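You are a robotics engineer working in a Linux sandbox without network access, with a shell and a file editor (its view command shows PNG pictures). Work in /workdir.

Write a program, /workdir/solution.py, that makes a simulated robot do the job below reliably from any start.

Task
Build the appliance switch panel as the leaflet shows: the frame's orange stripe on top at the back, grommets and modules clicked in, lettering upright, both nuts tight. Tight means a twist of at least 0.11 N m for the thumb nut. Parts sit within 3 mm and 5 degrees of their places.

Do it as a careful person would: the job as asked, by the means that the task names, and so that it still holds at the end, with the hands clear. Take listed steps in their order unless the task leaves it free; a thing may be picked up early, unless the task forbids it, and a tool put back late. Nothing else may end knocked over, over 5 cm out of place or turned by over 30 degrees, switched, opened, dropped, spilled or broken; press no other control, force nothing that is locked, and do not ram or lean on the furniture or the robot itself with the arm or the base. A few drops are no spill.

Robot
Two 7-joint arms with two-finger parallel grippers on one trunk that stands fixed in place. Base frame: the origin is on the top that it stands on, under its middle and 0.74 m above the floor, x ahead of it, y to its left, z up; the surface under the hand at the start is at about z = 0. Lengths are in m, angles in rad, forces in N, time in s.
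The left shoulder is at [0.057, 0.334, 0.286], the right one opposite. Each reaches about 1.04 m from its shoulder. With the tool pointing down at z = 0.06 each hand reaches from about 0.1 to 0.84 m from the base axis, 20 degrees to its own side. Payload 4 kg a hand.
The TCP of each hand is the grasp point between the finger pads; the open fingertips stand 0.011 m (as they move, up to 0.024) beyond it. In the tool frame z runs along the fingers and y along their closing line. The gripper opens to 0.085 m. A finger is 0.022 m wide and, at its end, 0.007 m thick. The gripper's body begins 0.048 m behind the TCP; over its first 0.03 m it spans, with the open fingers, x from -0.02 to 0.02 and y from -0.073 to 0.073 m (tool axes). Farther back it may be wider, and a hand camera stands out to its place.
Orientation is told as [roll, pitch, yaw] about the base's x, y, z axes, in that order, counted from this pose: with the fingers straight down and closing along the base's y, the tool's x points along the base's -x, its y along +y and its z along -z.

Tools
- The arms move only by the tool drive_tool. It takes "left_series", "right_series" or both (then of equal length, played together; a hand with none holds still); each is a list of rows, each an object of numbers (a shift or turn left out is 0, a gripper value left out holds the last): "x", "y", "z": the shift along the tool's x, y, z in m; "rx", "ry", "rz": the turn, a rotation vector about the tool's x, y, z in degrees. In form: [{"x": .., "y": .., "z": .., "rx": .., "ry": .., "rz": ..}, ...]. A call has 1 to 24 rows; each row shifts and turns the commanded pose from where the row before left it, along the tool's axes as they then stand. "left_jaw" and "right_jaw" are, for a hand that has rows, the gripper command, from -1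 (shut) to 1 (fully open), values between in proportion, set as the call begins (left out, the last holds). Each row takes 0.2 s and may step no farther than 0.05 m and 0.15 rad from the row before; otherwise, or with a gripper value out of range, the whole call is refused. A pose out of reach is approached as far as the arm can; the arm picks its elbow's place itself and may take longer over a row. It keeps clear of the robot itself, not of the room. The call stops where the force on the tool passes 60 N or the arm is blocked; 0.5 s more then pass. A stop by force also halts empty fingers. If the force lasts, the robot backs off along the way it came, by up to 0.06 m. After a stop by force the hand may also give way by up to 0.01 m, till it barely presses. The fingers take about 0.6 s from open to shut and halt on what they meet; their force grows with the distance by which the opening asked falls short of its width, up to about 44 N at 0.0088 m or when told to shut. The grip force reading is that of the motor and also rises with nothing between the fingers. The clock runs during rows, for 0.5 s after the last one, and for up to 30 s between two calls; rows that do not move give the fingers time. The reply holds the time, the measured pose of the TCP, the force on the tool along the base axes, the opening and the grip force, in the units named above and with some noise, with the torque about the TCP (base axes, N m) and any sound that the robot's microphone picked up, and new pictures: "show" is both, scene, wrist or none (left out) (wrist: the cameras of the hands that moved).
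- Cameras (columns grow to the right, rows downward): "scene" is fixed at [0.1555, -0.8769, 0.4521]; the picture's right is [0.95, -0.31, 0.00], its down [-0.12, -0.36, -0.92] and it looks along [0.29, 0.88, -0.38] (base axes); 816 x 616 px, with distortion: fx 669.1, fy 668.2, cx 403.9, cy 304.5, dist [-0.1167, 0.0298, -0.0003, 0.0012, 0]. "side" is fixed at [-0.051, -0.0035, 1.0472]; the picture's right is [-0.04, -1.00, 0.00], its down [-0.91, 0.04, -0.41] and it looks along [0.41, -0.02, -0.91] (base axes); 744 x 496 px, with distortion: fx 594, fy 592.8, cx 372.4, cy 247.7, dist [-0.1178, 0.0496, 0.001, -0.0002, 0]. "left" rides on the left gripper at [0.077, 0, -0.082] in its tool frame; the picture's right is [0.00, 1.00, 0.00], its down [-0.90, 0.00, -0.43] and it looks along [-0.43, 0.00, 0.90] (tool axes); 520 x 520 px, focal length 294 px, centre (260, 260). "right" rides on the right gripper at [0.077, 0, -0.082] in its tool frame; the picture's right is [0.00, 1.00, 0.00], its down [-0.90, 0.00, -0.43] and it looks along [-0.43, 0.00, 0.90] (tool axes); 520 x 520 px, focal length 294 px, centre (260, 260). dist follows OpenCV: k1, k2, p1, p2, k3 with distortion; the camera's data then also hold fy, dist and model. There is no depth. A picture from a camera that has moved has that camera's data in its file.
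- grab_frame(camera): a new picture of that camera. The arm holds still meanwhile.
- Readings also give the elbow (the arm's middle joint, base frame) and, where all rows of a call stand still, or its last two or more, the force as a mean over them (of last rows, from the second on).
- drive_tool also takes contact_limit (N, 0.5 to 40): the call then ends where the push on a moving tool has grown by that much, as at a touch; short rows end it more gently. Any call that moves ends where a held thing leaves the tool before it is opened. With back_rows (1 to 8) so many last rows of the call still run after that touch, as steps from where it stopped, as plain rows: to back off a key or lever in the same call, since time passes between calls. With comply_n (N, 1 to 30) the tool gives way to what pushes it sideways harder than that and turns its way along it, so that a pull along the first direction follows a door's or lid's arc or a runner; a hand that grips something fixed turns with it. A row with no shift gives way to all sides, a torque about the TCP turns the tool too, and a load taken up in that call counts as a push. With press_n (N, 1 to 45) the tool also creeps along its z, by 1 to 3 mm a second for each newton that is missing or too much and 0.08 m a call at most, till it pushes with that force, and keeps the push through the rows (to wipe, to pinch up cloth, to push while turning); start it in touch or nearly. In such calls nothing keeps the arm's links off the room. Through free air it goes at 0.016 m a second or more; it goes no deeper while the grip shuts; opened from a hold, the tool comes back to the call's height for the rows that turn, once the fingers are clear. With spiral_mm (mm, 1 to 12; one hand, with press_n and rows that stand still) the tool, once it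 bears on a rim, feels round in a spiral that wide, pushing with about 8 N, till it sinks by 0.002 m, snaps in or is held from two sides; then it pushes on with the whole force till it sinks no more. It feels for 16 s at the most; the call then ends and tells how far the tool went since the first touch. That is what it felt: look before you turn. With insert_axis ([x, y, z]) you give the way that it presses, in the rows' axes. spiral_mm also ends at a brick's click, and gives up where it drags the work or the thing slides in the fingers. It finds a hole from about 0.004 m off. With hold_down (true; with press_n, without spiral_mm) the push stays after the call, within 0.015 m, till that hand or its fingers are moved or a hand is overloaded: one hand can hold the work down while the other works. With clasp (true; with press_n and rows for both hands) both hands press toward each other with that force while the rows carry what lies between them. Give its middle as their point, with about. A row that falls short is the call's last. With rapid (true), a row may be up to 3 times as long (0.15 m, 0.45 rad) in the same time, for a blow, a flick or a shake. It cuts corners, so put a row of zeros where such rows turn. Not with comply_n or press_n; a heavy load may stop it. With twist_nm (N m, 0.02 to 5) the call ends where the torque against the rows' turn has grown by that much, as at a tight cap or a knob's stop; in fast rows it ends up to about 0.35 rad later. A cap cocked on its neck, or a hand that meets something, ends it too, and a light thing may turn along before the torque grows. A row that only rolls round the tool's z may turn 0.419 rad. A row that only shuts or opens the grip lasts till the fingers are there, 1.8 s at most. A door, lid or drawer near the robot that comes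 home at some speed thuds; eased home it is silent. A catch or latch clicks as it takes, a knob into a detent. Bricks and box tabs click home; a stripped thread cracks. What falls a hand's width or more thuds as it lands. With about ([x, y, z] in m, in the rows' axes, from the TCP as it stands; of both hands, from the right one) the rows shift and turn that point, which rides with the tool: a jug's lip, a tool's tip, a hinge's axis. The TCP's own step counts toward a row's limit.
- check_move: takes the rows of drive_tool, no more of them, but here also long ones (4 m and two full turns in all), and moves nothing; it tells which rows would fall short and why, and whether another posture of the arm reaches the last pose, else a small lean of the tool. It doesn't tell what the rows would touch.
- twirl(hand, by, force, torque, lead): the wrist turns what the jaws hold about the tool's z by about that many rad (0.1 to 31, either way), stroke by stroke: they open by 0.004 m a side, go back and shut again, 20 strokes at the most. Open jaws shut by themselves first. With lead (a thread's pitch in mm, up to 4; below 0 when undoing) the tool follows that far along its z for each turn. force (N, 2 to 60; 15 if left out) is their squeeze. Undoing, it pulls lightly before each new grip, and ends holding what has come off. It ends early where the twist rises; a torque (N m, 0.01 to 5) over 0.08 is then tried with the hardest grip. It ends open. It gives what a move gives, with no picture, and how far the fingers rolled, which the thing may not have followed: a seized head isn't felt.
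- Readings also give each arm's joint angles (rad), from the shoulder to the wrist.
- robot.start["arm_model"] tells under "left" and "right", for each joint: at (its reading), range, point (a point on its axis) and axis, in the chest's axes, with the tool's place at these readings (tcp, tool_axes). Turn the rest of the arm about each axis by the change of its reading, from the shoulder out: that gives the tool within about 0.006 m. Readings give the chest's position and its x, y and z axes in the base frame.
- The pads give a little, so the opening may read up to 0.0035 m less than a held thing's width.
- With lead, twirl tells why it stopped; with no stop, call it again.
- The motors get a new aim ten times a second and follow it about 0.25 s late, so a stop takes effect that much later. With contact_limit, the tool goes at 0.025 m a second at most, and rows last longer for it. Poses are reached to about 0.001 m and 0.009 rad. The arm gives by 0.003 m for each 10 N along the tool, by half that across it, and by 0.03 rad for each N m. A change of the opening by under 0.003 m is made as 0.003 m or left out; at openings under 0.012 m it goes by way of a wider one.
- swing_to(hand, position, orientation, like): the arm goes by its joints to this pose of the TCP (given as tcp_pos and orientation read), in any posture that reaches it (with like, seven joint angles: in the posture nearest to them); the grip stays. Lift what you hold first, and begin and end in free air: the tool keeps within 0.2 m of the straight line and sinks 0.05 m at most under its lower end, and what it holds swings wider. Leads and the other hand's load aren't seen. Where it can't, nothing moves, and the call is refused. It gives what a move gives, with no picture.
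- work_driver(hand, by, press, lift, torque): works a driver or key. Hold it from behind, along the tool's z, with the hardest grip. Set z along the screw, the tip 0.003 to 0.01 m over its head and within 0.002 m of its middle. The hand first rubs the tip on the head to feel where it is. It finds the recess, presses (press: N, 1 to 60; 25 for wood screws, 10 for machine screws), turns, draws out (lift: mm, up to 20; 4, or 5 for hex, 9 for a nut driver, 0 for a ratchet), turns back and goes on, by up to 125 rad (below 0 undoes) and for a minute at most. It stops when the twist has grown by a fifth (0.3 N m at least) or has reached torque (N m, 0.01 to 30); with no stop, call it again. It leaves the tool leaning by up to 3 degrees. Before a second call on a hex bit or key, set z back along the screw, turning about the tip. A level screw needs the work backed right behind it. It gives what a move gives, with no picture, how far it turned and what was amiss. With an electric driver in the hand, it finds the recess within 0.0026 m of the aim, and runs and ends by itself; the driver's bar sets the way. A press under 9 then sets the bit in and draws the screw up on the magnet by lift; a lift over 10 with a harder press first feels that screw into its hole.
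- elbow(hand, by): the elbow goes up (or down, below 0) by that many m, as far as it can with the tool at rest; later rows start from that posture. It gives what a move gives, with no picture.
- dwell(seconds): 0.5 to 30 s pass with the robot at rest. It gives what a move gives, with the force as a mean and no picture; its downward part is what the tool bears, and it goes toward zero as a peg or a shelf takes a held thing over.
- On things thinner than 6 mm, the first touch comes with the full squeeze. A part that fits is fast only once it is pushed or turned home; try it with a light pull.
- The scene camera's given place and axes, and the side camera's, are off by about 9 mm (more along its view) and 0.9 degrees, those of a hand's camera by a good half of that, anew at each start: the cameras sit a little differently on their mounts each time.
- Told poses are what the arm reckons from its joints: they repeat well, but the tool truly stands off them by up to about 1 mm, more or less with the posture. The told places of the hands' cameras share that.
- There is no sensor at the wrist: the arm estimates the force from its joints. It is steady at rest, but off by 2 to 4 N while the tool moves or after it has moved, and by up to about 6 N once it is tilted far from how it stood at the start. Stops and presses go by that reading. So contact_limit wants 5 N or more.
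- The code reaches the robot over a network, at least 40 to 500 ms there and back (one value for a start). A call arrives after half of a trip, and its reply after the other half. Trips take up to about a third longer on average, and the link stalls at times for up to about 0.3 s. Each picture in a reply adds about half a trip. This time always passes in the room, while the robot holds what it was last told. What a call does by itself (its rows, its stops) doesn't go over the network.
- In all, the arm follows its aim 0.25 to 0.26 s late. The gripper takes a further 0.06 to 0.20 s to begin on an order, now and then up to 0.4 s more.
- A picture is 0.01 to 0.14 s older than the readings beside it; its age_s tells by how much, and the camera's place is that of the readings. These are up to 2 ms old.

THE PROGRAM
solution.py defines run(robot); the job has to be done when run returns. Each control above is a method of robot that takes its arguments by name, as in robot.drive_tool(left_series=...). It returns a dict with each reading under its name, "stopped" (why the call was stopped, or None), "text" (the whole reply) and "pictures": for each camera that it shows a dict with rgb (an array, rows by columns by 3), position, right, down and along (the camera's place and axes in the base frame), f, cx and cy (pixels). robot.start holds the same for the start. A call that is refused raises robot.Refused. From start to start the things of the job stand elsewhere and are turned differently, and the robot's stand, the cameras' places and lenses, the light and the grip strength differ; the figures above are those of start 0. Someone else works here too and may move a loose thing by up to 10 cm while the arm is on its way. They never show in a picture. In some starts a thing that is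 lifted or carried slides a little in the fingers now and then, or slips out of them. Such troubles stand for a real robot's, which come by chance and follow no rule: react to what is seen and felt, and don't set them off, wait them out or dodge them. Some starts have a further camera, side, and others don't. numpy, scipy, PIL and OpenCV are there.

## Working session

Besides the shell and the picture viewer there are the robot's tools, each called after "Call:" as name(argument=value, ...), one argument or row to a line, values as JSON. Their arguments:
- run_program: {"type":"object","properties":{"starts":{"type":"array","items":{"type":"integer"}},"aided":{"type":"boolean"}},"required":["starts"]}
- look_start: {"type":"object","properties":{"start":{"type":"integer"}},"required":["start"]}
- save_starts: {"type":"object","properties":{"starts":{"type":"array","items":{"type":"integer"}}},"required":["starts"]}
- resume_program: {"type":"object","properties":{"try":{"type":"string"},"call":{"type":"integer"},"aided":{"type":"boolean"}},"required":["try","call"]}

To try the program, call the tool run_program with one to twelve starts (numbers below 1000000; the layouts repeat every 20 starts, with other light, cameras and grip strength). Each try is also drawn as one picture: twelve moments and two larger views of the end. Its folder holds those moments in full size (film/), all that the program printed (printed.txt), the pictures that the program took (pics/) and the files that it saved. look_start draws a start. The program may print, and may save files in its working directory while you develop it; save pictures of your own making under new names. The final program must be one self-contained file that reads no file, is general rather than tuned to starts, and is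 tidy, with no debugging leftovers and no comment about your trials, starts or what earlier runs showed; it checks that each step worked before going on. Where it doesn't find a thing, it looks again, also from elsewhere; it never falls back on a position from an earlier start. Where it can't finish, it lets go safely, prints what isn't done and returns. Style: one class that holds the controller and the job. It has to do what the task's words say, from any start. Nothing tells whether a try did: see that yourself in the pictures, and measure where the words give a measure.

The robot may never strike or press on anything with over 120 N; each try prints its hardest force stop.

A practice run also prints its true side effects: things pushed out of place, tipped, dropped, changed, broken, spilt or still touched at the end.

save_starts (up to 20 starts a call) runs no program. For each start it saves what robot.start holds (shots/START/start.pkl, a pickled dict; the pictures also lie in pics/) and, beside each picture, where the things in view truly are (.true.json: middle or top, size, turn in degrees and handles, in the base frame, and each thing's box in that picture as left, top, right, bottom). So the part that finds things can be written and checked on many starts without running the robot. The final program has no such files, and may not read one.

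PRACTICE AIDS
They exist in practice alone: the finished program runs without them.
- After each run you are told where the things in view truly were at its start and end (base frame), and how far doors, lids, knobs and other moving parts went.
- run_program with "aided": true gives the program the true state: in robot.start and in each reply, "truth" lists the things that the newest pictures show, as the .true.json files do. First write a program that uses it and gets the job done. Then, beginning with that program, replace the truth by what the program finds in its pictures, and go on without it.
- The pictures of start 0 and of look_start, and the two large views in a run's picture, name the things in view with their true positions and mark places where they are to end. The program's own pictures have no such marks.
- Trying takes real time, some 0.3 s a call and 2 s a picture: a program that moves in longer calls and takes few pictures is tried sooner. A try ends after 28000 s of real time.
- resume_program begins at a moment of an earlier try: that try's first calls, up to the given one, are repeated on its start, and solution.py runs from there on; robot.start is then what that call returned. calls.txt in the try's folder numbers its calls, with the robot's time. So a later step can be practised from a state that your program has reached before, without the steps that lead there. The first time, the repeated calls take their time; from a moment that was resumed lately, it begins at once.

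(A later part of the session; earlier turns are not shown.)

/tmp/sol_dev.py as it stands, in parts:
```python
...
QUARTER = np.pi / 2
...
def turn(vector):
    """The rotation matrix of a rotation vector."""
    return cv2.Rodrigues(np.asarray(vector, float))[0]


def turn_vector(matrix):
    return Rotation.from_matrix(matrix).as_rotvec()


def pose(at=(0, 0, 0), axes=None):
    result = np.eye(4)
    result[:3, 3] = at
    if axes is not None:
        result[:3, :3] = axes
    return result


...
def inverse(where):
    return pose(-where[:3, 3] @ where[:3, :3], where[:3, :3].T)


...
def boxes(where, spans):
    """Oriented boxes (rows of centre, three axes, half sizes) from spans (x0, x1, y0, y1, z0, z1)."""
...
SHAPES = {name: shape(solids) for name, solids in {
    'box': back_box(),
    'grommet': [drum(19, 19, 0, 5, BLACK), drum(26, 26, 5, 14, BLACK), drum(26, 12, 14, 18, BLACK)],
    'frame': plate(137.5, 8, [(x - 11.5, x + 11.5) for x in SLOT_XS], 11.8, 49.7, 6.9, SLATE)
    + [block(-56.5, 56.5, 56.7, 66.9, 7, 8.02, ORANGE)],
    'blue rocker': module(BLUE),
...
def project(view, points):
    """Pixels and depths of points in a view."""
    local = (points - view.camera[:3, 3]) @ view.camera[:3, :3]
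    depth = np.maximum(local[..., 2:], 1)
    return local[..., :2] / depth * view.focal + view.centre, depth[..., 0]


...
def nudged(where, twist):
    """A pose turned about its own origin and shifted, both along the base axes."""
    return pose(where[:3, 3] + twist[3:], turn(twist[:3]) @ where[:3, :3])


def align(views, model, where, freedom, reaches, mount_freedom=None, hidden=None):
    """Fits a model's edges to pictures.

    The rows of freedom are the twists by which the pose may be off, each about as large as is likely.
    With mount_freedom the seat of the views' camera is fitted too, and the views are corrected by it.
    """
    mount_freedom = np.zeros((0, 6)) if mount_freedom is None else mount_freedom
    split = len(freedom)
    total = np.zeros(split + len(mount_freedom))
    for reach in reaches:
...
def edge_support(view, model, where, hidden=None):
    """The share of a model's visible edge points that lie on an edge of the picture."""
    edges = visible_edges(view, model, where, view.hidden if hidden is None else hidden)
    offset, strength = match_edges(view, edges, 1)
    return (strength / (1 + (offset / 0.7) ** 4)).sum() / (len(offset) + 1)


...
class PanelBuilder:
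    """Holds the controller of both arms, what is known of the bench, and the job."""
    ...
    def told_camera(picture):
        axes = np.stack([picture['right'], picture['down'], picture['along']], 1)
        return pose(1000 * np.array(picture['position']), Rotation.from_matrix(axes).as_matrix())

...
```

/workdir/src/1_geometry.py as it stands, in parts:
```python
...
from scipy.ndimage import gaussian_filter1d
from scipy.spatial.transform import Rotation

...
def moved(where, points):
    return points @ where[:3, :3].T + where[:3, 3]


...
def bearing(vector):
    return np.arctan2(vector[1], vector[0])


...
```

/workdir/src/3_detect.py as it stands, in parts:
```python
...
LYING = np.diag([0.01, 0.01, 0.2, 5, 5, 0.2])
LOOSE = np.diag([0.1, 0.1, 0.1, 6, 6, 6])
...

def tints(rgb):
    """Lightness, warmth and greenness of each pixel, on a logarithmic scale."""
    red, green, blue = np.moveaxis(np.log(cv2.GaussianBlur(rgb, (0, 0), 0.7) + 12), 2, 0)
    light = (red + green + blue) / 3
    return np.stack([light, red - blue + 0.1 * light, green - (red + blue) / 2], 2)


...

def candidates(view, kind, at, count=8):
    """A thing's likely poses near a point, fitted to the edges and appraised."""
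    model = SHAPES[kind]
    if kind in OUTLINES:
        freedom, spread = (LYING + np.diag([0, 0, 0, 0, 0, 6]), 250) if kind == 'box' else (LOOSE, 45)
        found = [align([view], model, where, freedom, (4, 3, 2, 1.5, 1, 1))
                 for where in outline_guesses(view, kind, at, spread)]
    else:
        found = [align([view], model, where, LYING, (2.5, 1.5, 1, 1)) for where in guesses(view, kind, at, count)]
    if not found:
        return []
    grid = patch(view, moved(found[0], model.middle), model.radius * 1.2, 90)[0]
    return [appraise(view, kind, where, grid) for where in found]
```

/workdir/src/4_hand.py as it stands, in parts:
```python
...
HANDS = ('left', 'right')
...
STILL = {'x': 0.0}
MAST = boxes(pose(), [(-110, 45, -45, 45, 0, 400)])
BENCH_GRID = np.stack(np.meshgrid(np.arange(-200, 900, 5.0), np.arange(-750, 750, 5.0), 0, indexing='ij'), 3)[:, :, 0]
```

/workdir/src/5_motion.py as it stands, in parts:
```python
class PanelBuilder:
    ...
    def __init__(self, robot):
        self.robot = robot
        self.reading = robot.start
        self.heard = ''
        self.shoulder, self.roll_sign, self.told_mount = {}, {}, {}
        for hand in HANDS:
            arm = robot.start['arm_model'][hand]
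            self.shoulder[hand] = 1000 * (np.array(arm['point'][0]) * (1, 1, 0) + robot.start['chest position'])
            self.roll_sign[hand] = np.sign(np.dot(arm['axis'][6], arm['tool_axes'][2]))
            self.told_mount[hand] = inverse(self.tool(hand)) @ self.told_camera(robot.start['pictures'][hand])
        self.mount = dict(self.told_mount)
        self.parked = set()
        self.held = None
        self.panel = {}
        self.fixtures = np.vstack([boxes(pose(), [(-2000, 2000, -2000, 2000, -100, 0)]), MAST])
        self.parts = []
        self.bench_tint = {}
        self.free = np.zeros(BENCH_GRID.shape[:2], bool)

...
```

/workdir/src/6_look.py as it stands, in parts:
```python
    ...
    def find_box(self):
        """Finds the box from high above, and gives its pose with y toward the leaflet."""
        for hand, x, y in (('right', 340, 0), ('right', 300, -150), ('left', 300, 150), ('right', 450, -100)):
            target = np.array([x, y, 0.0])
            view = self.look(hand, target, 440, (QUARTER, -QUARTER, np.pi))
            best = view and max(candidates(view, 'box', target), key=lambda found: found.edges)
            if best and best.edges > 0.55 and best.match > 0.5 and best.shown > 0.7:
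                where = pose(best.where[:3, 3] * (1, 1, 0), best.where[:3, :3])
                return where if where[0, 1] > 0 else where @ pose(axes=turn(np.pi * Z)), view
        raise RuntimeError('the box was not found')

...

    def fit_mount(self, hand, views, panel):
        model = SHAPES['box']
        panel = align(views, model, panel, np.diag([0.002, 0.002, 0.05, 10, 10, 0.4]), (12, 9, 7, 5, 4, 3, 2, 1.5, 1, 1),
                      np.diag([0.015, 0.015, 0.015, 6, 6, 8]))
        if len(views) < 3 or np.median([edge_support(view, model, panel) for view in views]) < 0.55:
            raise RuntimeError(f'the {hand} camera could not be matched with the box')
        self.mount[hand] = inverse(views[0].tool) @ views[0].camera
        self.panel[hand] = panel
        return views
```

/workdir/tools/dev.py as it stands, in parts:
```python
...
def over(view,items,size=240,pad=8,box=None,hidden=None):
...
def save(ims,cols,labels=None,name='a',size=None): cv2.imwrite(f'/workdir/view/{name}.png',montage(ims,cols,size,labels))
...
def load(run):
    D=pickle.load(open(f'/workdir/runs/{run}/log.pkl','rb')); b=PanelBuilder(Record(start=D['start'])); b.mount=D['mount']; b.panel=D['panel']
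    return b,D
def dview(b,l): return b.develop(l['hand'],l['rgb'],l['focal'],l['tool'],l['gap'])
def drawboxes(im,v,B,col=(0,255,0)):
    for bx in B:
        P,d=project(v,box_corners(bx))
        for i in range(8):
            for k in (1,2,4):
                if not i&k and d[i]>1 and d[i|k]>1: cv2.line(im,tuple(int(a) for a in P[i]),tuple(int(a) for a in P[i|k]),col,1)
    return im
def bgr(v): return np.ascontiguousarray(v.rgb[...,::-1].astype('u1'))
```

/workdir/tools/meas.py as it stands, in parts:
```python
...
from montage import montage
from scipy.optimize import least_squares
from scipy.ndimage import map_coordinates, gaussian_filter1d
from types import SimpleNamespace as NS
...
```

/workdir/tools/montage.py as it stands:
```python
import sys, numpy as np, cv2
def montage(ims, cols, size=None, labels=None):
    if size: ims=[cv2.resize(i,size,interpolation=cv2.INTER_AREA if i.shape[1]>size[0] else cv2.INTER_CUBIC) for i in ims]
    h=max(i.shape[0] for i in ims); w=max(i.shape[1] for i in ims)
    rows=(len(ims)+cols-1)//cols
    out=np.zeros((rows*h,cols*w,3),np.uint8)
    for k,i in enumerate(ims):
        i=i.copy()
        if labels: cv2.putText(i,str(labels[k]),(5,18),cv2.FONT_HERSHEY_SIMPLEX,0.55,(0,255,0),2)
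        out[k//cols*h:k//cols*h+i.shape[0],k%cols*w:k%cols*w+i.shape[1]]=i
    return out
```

View /workdir/view/a.png

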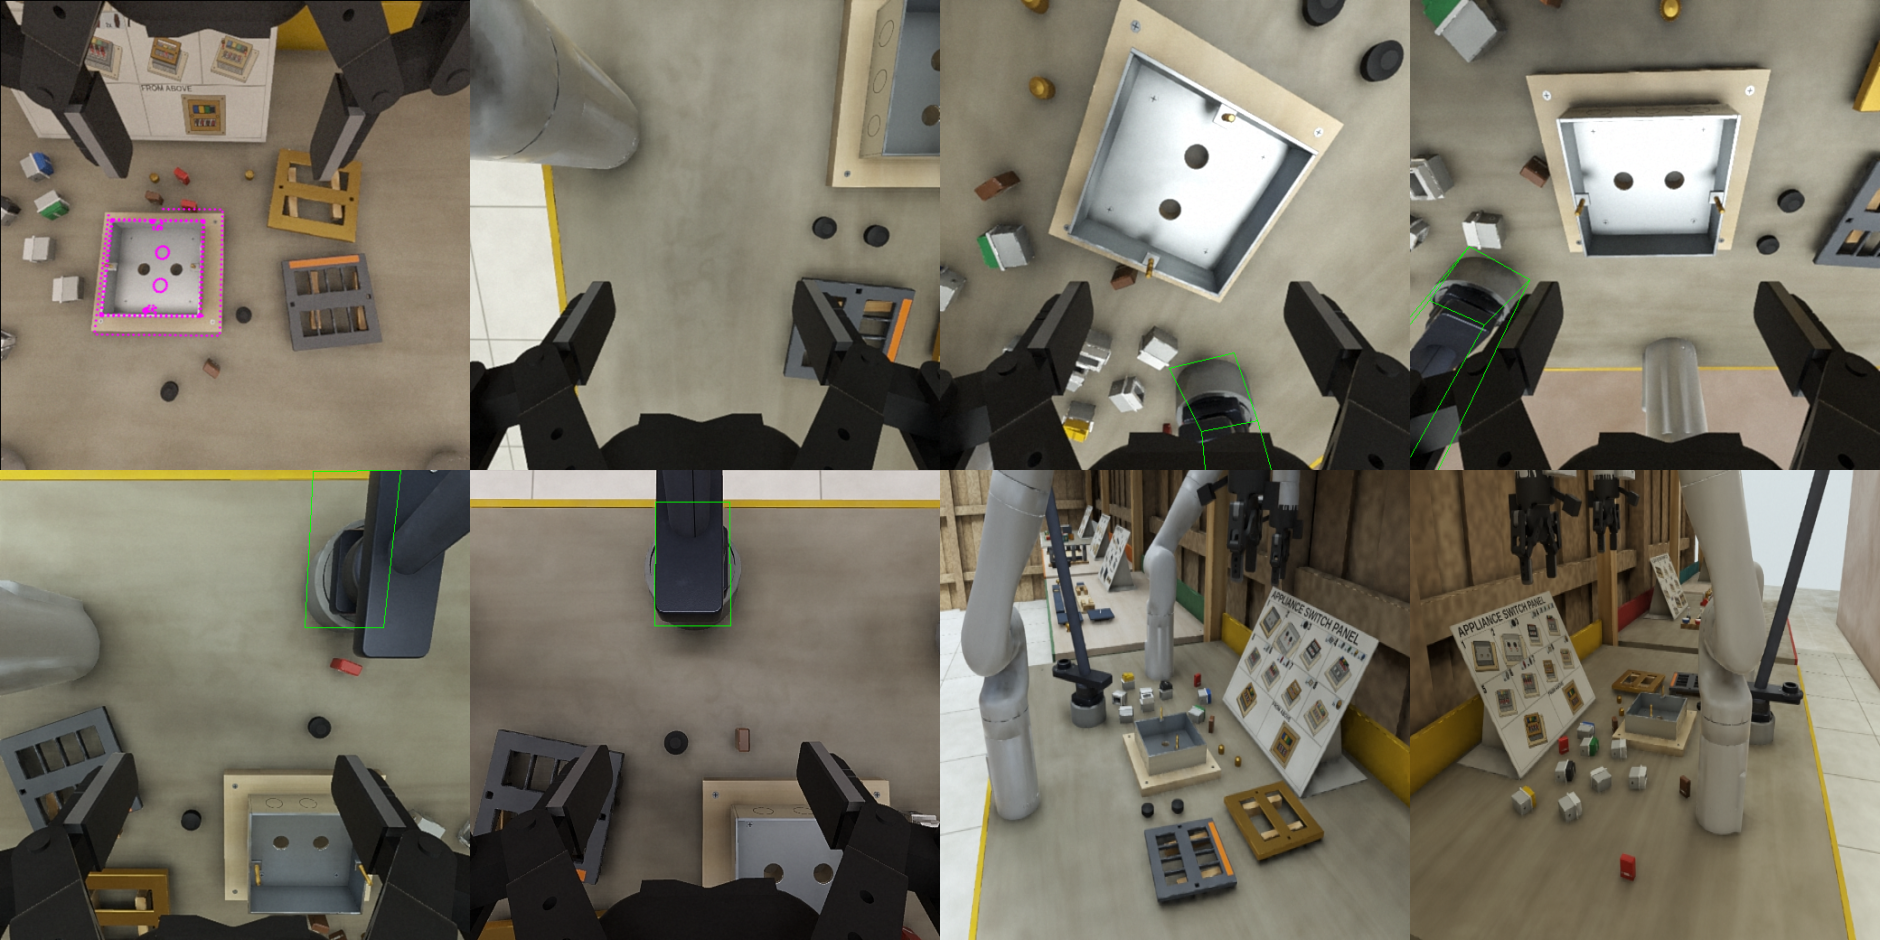

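```bash
cat > /tmp/c6.py <<'E'
exec(open('/workdir/tools/dev.py').read())
ims=[]
b,D=load('010_start16'); V=[dview(b,l) for l in D['log'][1:]]
P=pose((372,119,0),turn(-QUARTER*Z)); model=SHAPES['box']
ims+=[over(v,[('box',P)],380,pad=30) for v in V]
P=align(V,model,P,np.diag([0.002,0.002,0.05,10,10,0.4]),(12,9,7,5,4,3,2,1.5,1,1),np.diag([0.015,0.015,0.015,6,6,8]))
d=inverse(b.told_mount['right'])@inverse(V[0].tool)@V[0].camera; print(np.degrees(turn_vector(d[:3,:3])),d[:3,3],P[:3,3],[round(float(edge_support(v,model,P)),2) for v in V])
ims+=[over(v,[('box',P)],380,pad=30) for v in V]
MB=np.vstack([boxes(pose(),[(-47,47,-47,47,0,50),(-130,42,-27,27,92,112)]),boxes(pose((-25,0,112),turn(-0.2*Y)),[(-18,18,-18,18,0,700)])])
for run,idx in (('010_start7',(9,)),('010_start11',(9,)),('010_start9',(18,))):
    b,D=load(run)
    for i in idx: v=dview(b,D['log'][i]); ims.append(cv2.resize(drawboxes(bgr(v),v,MB),(380,380)))
for n in (9,2):
    p=pickle.load(open(f'/workdir/shots/{n}/start.pkl','rb'))['pictures']['scene']
    K=np.array([[p['f'],0,p['cx']],[0,p.get('fy',p['f']),p['cy']],[0,0,1]]);im=cv2.undistort(p['rgb'],K,np.array(p['dist']))
    v=Record(rgb=im,camera=PanelBuilder.told_camera(p),focal=p['f'],centre=np.array([p['cx'],p['cy']]))
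    a,c=np.meshgrid(np.arange(-250,130.),np.arange(380,0,-1.)); im=cv2.remap(bgr(v),project(v,np.stack([a,0*a,c],2))[0].astype('f4'),None,1)
    im=(255*(im/255.)**.6).astype('u1')
    for k in range(-250,130,50): cv2.line(im,(k+250,0),(k+250,380),(0,255,0) if k==0 else (255,100,0),1)
    for k in range(0,380,50): cv2.line(im,(0,380-k),(380,380-k),(255,100,0),1)
    ims.append(im)
save(ims,5)
E
cd /workdir; python3 /tmp/c6.py
```

```text
[-0.88 -0.17 -0.19] [  3.03  -7.47 -10.8 ] [372.76 117.99   0.71] [0.75, 0.73, 0.24, 0.26, 0.15]
```

View /workdir/view/a.png

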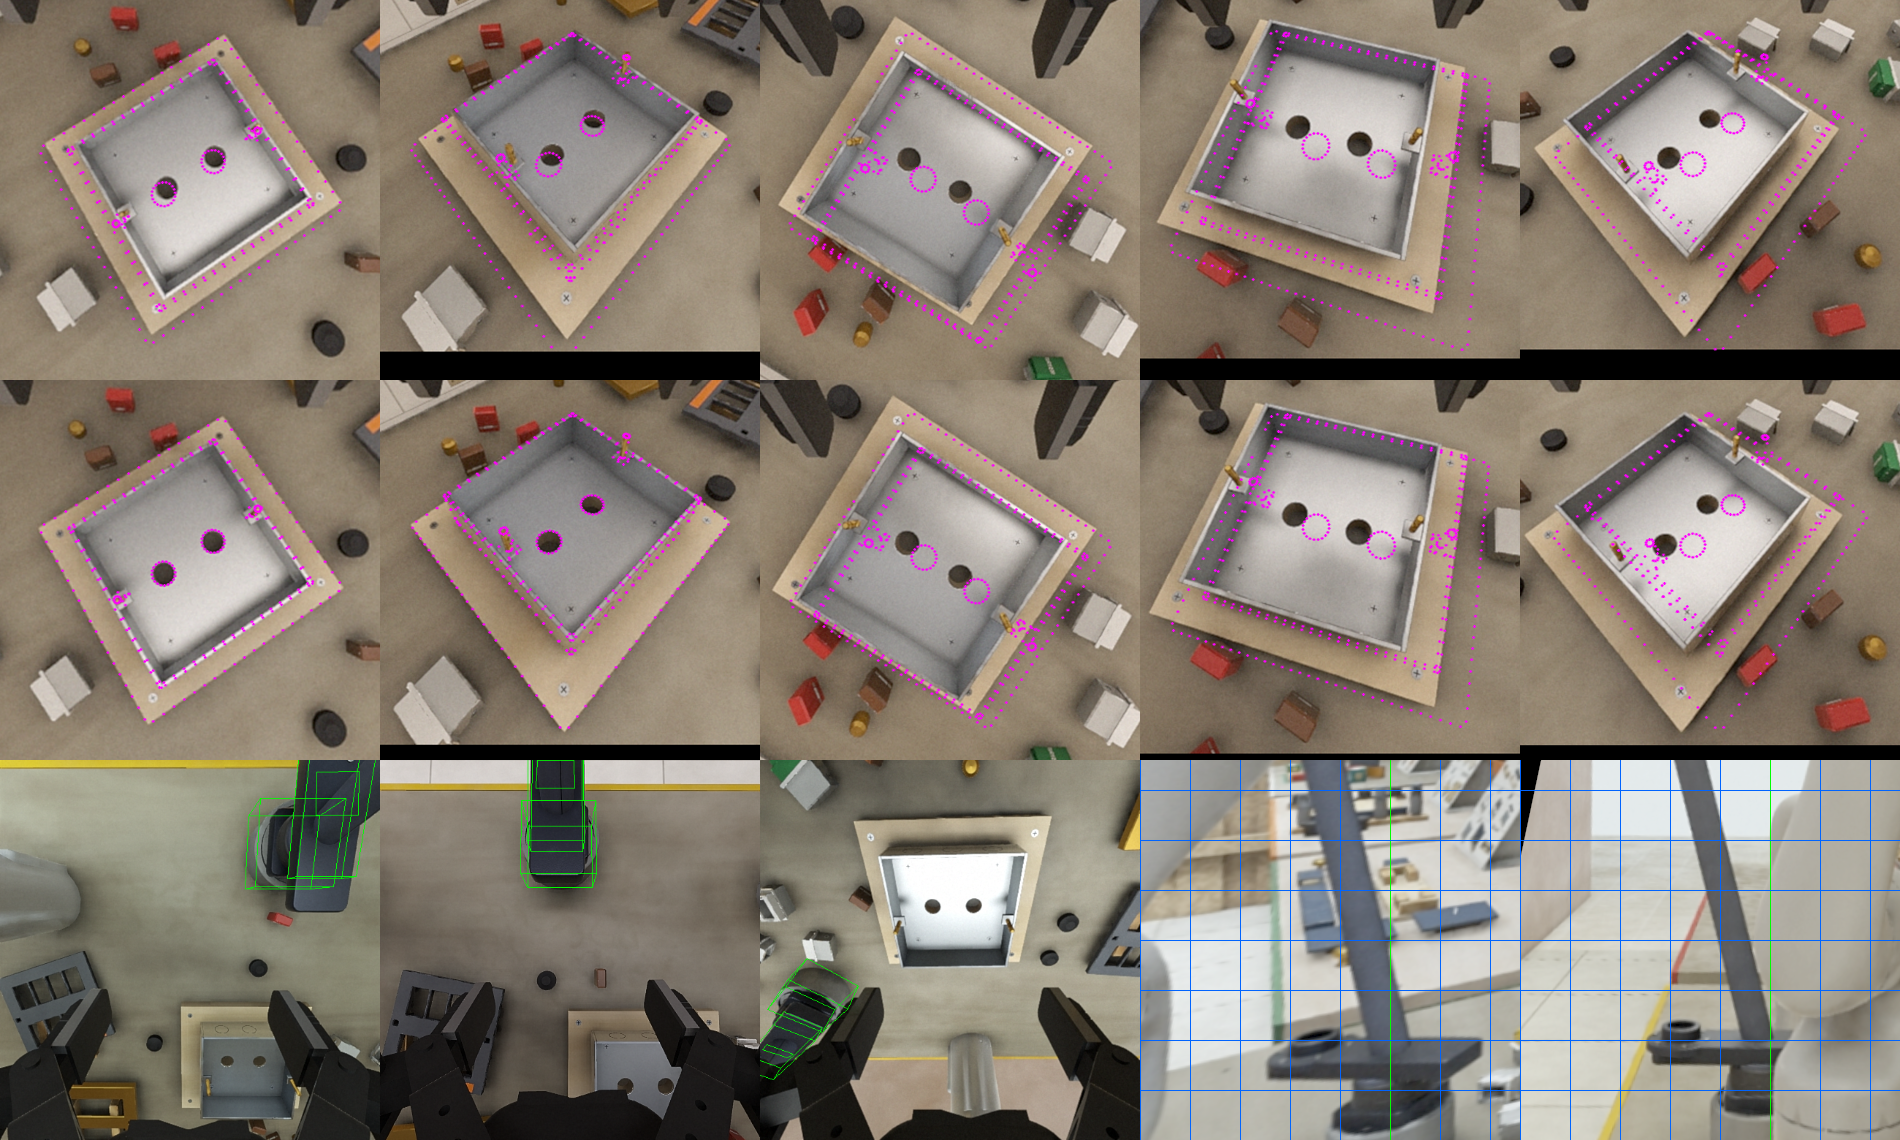

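```bash
cd /workdir/src; python3 - <<'E'
s=open('6_look.py').read()
a=s.index("    def fit_mount(")
s=s[:a]+'''    def fit_mount(self, hand, views, panel):
        model = SHAPES['box']
        sightings = []
        for view in views:
            best = max(candidates(view, 'box', panel[:3, 3], spread=40), key=lambda found: found.edges)
            if best.edges > 0.5:
                sightings.append((view, project(view, moved(facing_leaflet(best.where), model.corners))[0]))
        if len(sightings) < 3:
            raise RuntimeError(f'the {hand} camera could not be matched with the box')
        scales = np.array([[0.002, 0.002, 0.05, 10, 10, 0.4], [0.015, 0.015, 0.015, 6, 6, 8]])

        def misfit(twists):
            corners = moved(nudged(panel, twists[:6] * scales[0]), model.corners)
            errors = [twists]
            for view, pixels in sightings:
                view.camera = view.tool @ self.mount[hand] @ nudged(np.eye(4), twists[6:] * scales[1])
                errors.append((project(view, corners)[0] - pixels).ravel() / 8)
            return np.concatenate(errors)

        twists = least_squares(misfit, np.zeros(12)).x
        misfit(twists)
        views = [view for view, _ in sightings]
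        self.panel[hand] = align(views, model, nudged(panel, twists[:6] * scales[0]), np.diag(scales[0]),
                                 (3, 2, 1.5, 1, 1), np.diag(scales[1]))
        self.mount[hand] = inverse(views[0].tool) @ views[0].camera
        return views
'''
s=s.replace('''                where = pose(best.where[:3, 3] * (1, 1, 0), best.where[:3, :3])
                return where if where[0, 1] > 0 else where @ pose(axes=turn(np.pi * Z)), view
''','''                return pose(best.where[:3, 3] * (1, 1, 0), turn(bearing(facing_leaflet(best.where)[:3, 0]) * Z)), view
''')
open('6_look.py','w').write(s)
s=open('3_detect.py').read()
s=s.replace("def candidates(view, kind, at, count=8):","def candidates(view, kind, at, count=8, spread=45):")
s=s.replace("freedom, spread = (LYING + np.diag([0, 0, 0, 0, 0, 6]), 250) if kind == 'box' else (LOOSE, 45)","freedom = LYING + np.diag([0, 0, 0, 0, 0, 6]) if kind == 'box' else LOOSE")
s=s.replace('''def tints(rgb):''','''def facing_leaflet(where):
    """Of the two poses in which the box looks alike, the one with its back away from the robot."""
    return where if where[0, 1] > 0 else where @ pose(axes=turn(np.pi * Z))


def tints(rgb):''')
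open('3_detect.py','w').write(s)
s=open('6_look.py').read().replace("candidates(view, 'box', target)","candidates(view, 'box', target, spread=220)");open('6_look.py','w').write(s)
s=open('1_geometry.py').read().replace("from scipy.spatial","from scipy.optimize import least_squares\nfrom scipy.spatial");open('1_geometry.py','w').write(s)
s=open('4_hand.py').read().replace("MAST = boxes(pose(), [(-110, 45, -45, 45, 0, 400)])","MAST = np.vstack([boxes(pose(), [(-47, 47, -47, 47, 0, 55), (-125, 45, -28, 28, 55, 115)]),\n                  boxes(pose((-10, 0, 100), turn(-0.24 * Y)), [(-20, 20, -20, 20, 0, 700)])])");open('4_hand.py','w').write(s)
s=open('5_motion.py').read().replace("-100, 0)]), MAST])","-100, 0)]), MAST]\n                                  + [boxes(pose(at), [(-48, 48, -48, 48, -at[2], 50)]) for at in self.shoulder.values()])");open('5_motion.py','w').write(s)
E
cat > /tmp/c7.py <<'E'
exec(open('/workdir/tools/dev.py').read())
ims=[]
for run in ('009_start1','010_start9','010_start7','010_start14','010_start11','010_start16'):
    b,D=load(run); b.mount=dict(b.told_mount); old=b.panel; b.panel={}
    v0=dview(b,D['log'][0]); best=max(candidates(v0,'box',np.array([340.,0,0]),spread=220),key=lambda f:f.edges)
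    panel=pose(best.where[:3,3]*(1,1,0),turn(bearing(facing_leaflet(best.where)[:3,0])*Z))
    for h in HANDS:
        V=[dview(b,l) for l in D['log'] if l['tag']=='cal' and l['hand']==h]
        if not V: continue
        V=b.fit_mount(h,V,panel); d=inverse(b.told_mount[h])@b.mount[h]
        print(run,h,np.degrees(turn_vector(d[:3,:3])),d[:3,3],b.panel[h][:3,3],np.degrees(turn_vector(b.panel[h][:3,:3])),np.array([edge_support(v,SHAPES['box'],b.panel[h]) for v in V]))
    P=b.panel['right']; v=dview(b,D['log'][0])
    a,c=np.meshgrid(np.arange(-300,300.),np.arange(400,100,-1.)); im=cv2.remap(bgr(v),project(v,moved(P,np.stack([a,c,0*a],2)))[0].astype('f4'),None,1)
    for k in range(-300,300,50): cv2.line(im,(k+300,0),(k+300,300),(0,255,0) if k==0 else (255,100,0),1)
    for k in range(100,400,50): cv2.line(im,(0,400-k),(600,400-k),(0,255,0) if k==250 else (255,100,0),1)
    ims.append(im)
    Q=moved(inverse(P),np.array([t['centre'] for t in D['truth']])*1000); print('   extent',Q.min(0)[:2],Q.max(0)[:2])
save(ims,3)
E
cd /workdir; python3 /tmp/c7.py
```

```text
009_start1 left [ 0.07 -0.87 -0.32] [-2.7  4.2  4.9] [365.11  58.91  -0.42] [ -0.    -0.09 -90.2 ] [0.88 0.78 0.9  0.88 0.82]
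009_start1 right [-0.2  -0.02  0.26] [-0.92 -2.22  3.18] [365.26  59.74  -0.05] [ -0.08   0.06 -89.82] [0.93 0.81 0.69 0.88 0.86]
   extent [-439.82 -186.36] [292.27 181.82]
010_start9 left [ 0.2  -0.49  0.04] [-4.82  2.63 -1.09] [285.53 -52.81  -0.23] [ -0.01   0.07 -44.91] [0.82 0.76 0.85 0.84 0.74]
010_start9 right [ 1.27  2.26 -1.22] [-11.22   8.98  -9.23] [286.94 -51.57   0.85] [ -0.    -0.02 -42.42] [0.58 0.29 0.55]
   extent [-369.28 -137.44] [280.97 217.35]
010_start7 left [-0.25 -0.05 -0.05] [ 2.7  -4.06  3.  ] [315.12 -39.82  -0.23] [ -0.16   0.08 -90.03] [0.95 0.79 0.87 0.9  0.92]
010_start7 right [-0.28 -0.22 -0.26] [-0.16  0.78  1.8 ] [314.75 -40.19  -0.25] [ -0.08   0.09 -90.28] [0.92 0.82 0.86 0.9  0.88]
   extent [-368.86 -227.97] [289.27 216.78]
010_start14 left [ 0.06 -0.15  0.24] [-0.32 -2.41 -0.23] [364.56 -39.99  -0.26] [ -0.13   0.14 -89.86] [0.94 0.78 0.84 0.86 0.87]
010_start14 right [-0.38  0.4   0.37] [-1.35  3.73  3.26] [364.4  -40.11   0.17] [ -0.09   0.12 -89.67] [0.85 0.83 0.82 0.82 0.75]
   extent [-446.94 -148.76] [268.2  293.17]
010_start11 left [-0.01 -0.21 -0.3 ] [ 3.91 -0.78  0.92] [314.61 109.98  -0.05] [ -0.     0.02 -90.26] [0.89 0.76 0.88 0.87 0.84]
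010_start11 right [0.47 0.42 0.8 ] [-1.04  4.84 -4.62] [315.19 110.93  -0.25] [  0.12   0.1  -90.09] [0.9  0.75 0.85 0.87 0.9 ]
   extent [-446.09 -139.1 ] [266.   182.47]
010_start16 right [-0.03 -0.1  -0.34] [-8.49 -4.33 -9.82] [364.84 109.75   0.02] [ -0.01   0.01 -90.01] [0.85 0.83 0.81]
   extent [-398.23 -179.84] [269.76 180.12]
```

```bash
cd /workdir; ls; ls src tools; wc -l src/*.py; cat src/1_geometry.py
```

```text
__pycache__
pics
runs
shots
solution.py
src
start0
tools
view
src:
1_geometry.py
2_vision.py
3_detect.py
4_hand.py
5_motion.py
6_look.py

tools:
__pycache__
ba.py
base.py
box0.pkl
collect.py
dev.py
m_box.py
m_box2.py
m_fin.py
m_mod.py
m_parts.py
meas.py
mk.sh
montage.py
  217 src/1_geometry.py
  138 src/2_vision.py
  203 src/3_detect.py
   58 src/4_hand.py
  207 src/5_motion.py
   91 src/6_look.py
  914 total
"""Builds the appliance switch panel with two arms and their hand cameras.

Lengths are in mm and poses are 4 x 4 matrices, in the base frame unless said otherwise.
Panel axes: x to the right, y to the back (toward the leaflet), z up from the bench.
"""
from types import SimpleNamespace as Record

import cv2
import numpy as np
from scipy.ndimage import gaussian_filter1d
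from scipy.optimize import least_squares
from scipy.spatial.transform import Rotation

X, Y, Z = np.eye(3)
QUARTER = np.pi / 2


# ---------------------------------------------------------------- geometry

def turn(vector):
    """The rotation matrix of a rotation vector."""
    return cv2.Rodrigues(np.asarray(vector, float))[0]


def turn_vector(matrix):
    return Rotation.from_matrix(matrix).as_rotvec()


def pose(at=(0, 0, 0), axes=None):
    result = np.eye(4)
    result[:3, 3] = at
    if axes is not None:
        result[:3, :3] = axes
    return result


def moved(where, points):
    return points @ where[:3, :3].T + where[:3, 3]


def lifted(where, height):
    return pose(height * Z) @ where


def inverse(where):
    return pose(-where[:3, 3] @ where[:3, :3], where[:3, :3].T)


def unit(vector):
    return vector / max(np.linalg.norm(vector), 1e-9)


def wrapped(angle):
    return (angle + np.pi) % (2 * np.pi) - np.pi


def bearing(vector):
    return np.arctan2(vector[1], vector[0])


def apart(one, other):
    """The distance and the angle between two poses."""
    cosine = (np.trace(one[:3, :3].T @ other[:3, :3]) - 1) / 2
    return np.linalg.norm(one[:3, 3] - other[:3, 3]), np.arccos(np.clip(cosine, -1, 1))


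def swing(start, end):
    """The shortest rotation vector that takes one direction into another."""
    axis = np.cross(start, end)
    return unit(axis) * np.arctan2(np.linalg.norm(axis), start @ end)


def boxes(where, spans):
    """Oriented boxes (rows of centre, three axes, half sizes) from spans (x0, x1, y0, y1, z0, z1)."""
    spans = np.array(spans, float).reshape(-1, 3, 2)
    result = np.empty((len(spans), 5, 3))
    result[:, 0] = moved(where, spans.mean(2))
    result[:, 1:4] = where[:3, :3].T
    result[:, 4] = np.abs(spans[..., 1] - spans[..., 0]) / 2
    return result


def box_corners(box):
    signs = np.array([(i, j, k) for i in (-1, 1) for j in (-1, 1) for k in (-1, 1)])
    return box[0] + (signs * box[4]) @ box[1:4]


def clearance(ones, others, enough=30):
    """A lower bound of the distance between two sets of boxes; below 0 where they overlap."""
    reach = np.linalg.norm(ones[:, 4], axis=1)[:, None]
    local = np.einsum('ijk,jlk->ijl', ones[:, None, 0] - others[:, 0], others[:, 1:4])
    i, j = np.nonzero((np.abs(local) - others[:, 4]).max(2) < reach + enough)
    if not len(i):
        return enough
    a, b = ones[i], others[j]
    crossed = np.cross(a[:, 1:4, None], b[:, None, 1:4]).reshape(-1, 9, 3)
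    axes = np.concatenate([a[:, 1:4], b[:, 1:4], crossed], 1)
    length = np.linalg.norm(axes, axis=2)
    gap = np.abs(axes @ (a[:, 0] - b[:, 0])[..., None])
    for side in (a, b):
        gap -= np.abs(axes @ side[:, 1:4].transpose(0, 2, 1)) @ side[:, 4, :, None]
    gap = np.where(length > 1e-3, gap[..., 0] / np.maximum(length, 1e-3), -np.inf)
    return min(gap.max(1).min(), enough)


# ---------------------------------------------------------------- shapes of the things

def ring(x0, x1, y0, y1, z):
    return np.array([(x0, y0, z), (x1, y0, z), (x1, y1, z), (x0, y1, z)], float)


def block(x0, x1, y0, y1, z0, z1, paint):
    return ring(x0, x1, y0, y1, z0), ring(x0, x1, y0, y1, z1), paint


def slab(width, length, z0, z1, paint):
    return block(-width / 2, width / 2, -length / 2, length / 2, z0, z1, paint)


def drum(lower, upper, z0, z1, paint, x=0, sides=20):
    angle = np.arange(sides) * 2 * np.pi / sides
    circle = np.c_[np.cos(angle), np.sin(angle), 0 * angle] / 2
    return circle * lower + (x, 0, z0), circle * upper + (x, 0, z1), paint


def shape(solids):
    """Gathers convex solids, each two rings of corners and a paint, for ray casting and edge matching."""
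    normals, offsets, edges, paints = [], [], [], []
    for low, high, paint in solids:
        ahead = np.roll(np.arange(len(low)), -1)
        caps = [np.cross(cap[1] - cap[0], cap[2] - cap[0]) for cap in (low, high)]
        normal = np.vstack([np.cross(high[ahead] - low, high - low[ahead])] + caps)
        anchor = np.vstack([low, low[0], high[0]])
        outward = np.sign(((anchor - (low + high).mean(0) / 2) * normal).sum(1))
        normal *= (outward / np.linalg.norm(normal, axis=1))[:, None]
        normals.append(normal)
        offsets.append((normal * anchor).sum(1))
        edges.append(np.stack([np.vstack([low, high, low]), np.vstack([low[ahead], high[ahead], high])], 1))
        paints += [paint] * len(normal)
    corners = np.vstack(edges)[:, 0]
    counts = [len(offset) for offset in offsets]
    span = np.c_[corners.min(0), corners.max(0)]
    return Record(normals=np.vstack(normals), offsets=np.concatenate(offsets), edges=np.vstack(edges),
                  first=np.cumsum([0] + counts[:-1]), owner=np.repeat(np.arange(len(counts)), counts),
                  paints=np.array(paints), corners=corners, span=span, middle=span.mean(1),
                  radius=np.linalg.norm(corners - span.mean(1), axis=1).max())


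def cast(model, origin, rays):
    """The depth along each ray and the face that it meets (inf and -1 for none)."""
    slope = rays @ model.normals.T
    slope[slope == 0] = 1e-12
    depth = (model.offsets - model.normals @ origin) / slope
    entry = np.where(slope < 0, depth, -np.inf)
    enter = np.maximum.reduceat(entry, model.first, axis=1)
    leave = np.minimum.reduceat(np.where(slope > 0, depth, np.inf), model.first, axis=1)
    enter[(enter > leave) | (enter <= 0)] = np.inf
    nearest = enter.min(1)
    face = np.where(model.owner == enter.argmin(1)[:, None], entry, -np.inf).argmax(1)
    return nearest, np.where(np.isfinite(nearest), face, -1)


def plate(size, thickness, windows, near, far, hole, paint):
    """A square plate with two rows of windows and a square hole for each stud."""
    edge, half = size / 2, hole / 2
    cuts = [-edge] + [x for window in windows for x in window] + [edge]
    spans = [(half - STUD_X, STUD_X - half, -half, half)]
    for side in (-1, 1):
        spans += [(-edge, edge, side * far, side * edge), (-edge, edge, side * half, side * near),
                  (side * (STUD_X + half), side * edge, -half, half)]
        spans += [(x0, x1, side * near, side * far) for x0, x1 in zip(cuts[::2], cuts[1::2])]
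    return [block(*span, 0, thickness, paint) for span in spans]


def module(paint):
    solids = [slab(21.3, 36, 0, 22, WHITE), slab(25, 42, 22, 24.5, WHITE), slab(24, 34, 24.5, 35.3, paint)]
    if paint == WHITE:
        return solids + [slab(12.7, 24.8, 34, 35.32, CAVITY)]
    # The high end of the rocker, at -y, is the foot of its lettering.
    wedge = ring(-9.1, 9.1, -14, 14, 0) + np.outer([40.3, 40.3, 36.6, 36.6], Z)
    return solids + [(ring(-9.1, 9.1, -14, 14, 34), wedge, paint)]


def carrier(paint):
    return [slab(12, 24, 0, 29.5, paint), (ring(-6, 6, -12, 12, 29.5), ring(-4.5, 4.5, -10.5, 10.5, 31), paint)]


def back_box():
    solids = [slab(200, 190, 0, BOARD_TOP, BOARD), slab(139.7, 139.7, BOARD_TOP, FLOOR_TOP, STEEL)]
    for side in (-1, 1):
        solids += [block(side * 67.85, side * 69.85, -69.85, 69.85, BOARD_TOP, RIM_TOP, STEEL),
                   block(-69.85, 69.85, side * 67.85, side * 69.85, BOARD_TOP, RIM_TOP, STEEL),
                   block(side * 55.3, side * 67.85, -5.65, 5.65, RIM_TOP - 3, RIM_TOP, STEEL),
                   drum(20.7, 20.7, FLOOR_TOP - 1, FLOOR_TOP + 0.02, HOLE, side * HOLE_X),
                   drum(5, 5, RIM_TOP, STUD_TOP, BRASS, side * STUD_X, 10)]
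    return solids


BENCH, WHITE, CAVITY, BLUE, YELLOW, GREEN, BLACK, RED, BROWN, BRASS, SLATE, ORANGE, BOARD, STEEL, HOLE = range(15)
BOARD_TOP, FLOOR_TOP, RIM_TOP, FRAME_TOP, COVER_TOP, STUD_TOP = 18, 20, 58, 66, 72.5, 82
HOLE_X, STUD_X, ROW_Y, SLOT_XS = 26, 60.6, 30.7, (-39, -13, 13, 39)

SHAPES = {name: shape(solids) for name, solids in {
    'box': back_box(),
    'grommet': [drum(19, 19, 0, 5, BLACK), drum(26, 26, 5, 14, BLACK), drum(26, 12, 14, 18, BLACK)],
    'frame': plate(137.5, 8, [(x - 11.5, x + 11.5) for x in SLOT_XS], 11.8, 49.7, 6.9, SLATE)
    + [block(-56.5, 56.5, 56.7, 66.9, 7, 8.02, ORANGE)],
    'blue rocker': module(BLUE),
    'yellow rocker': module(YELLOW),
    'green rocker': module(GREEN),
    'black rocker': module(BLACK),
    'fuse module': module(WHITE),
    'brown carrier': carrier(BROWN),
    'red carrier': carrier(RED),
    'cover': plate(145.5, 11, [(-52.8, 52.8)], 12.1, 50.2, 8, BRASS),
    'nut': [drum(15, 15, 0, 14, BRASS), drum(15, 10, 14, 17, BRASS)],
}.items()}
```

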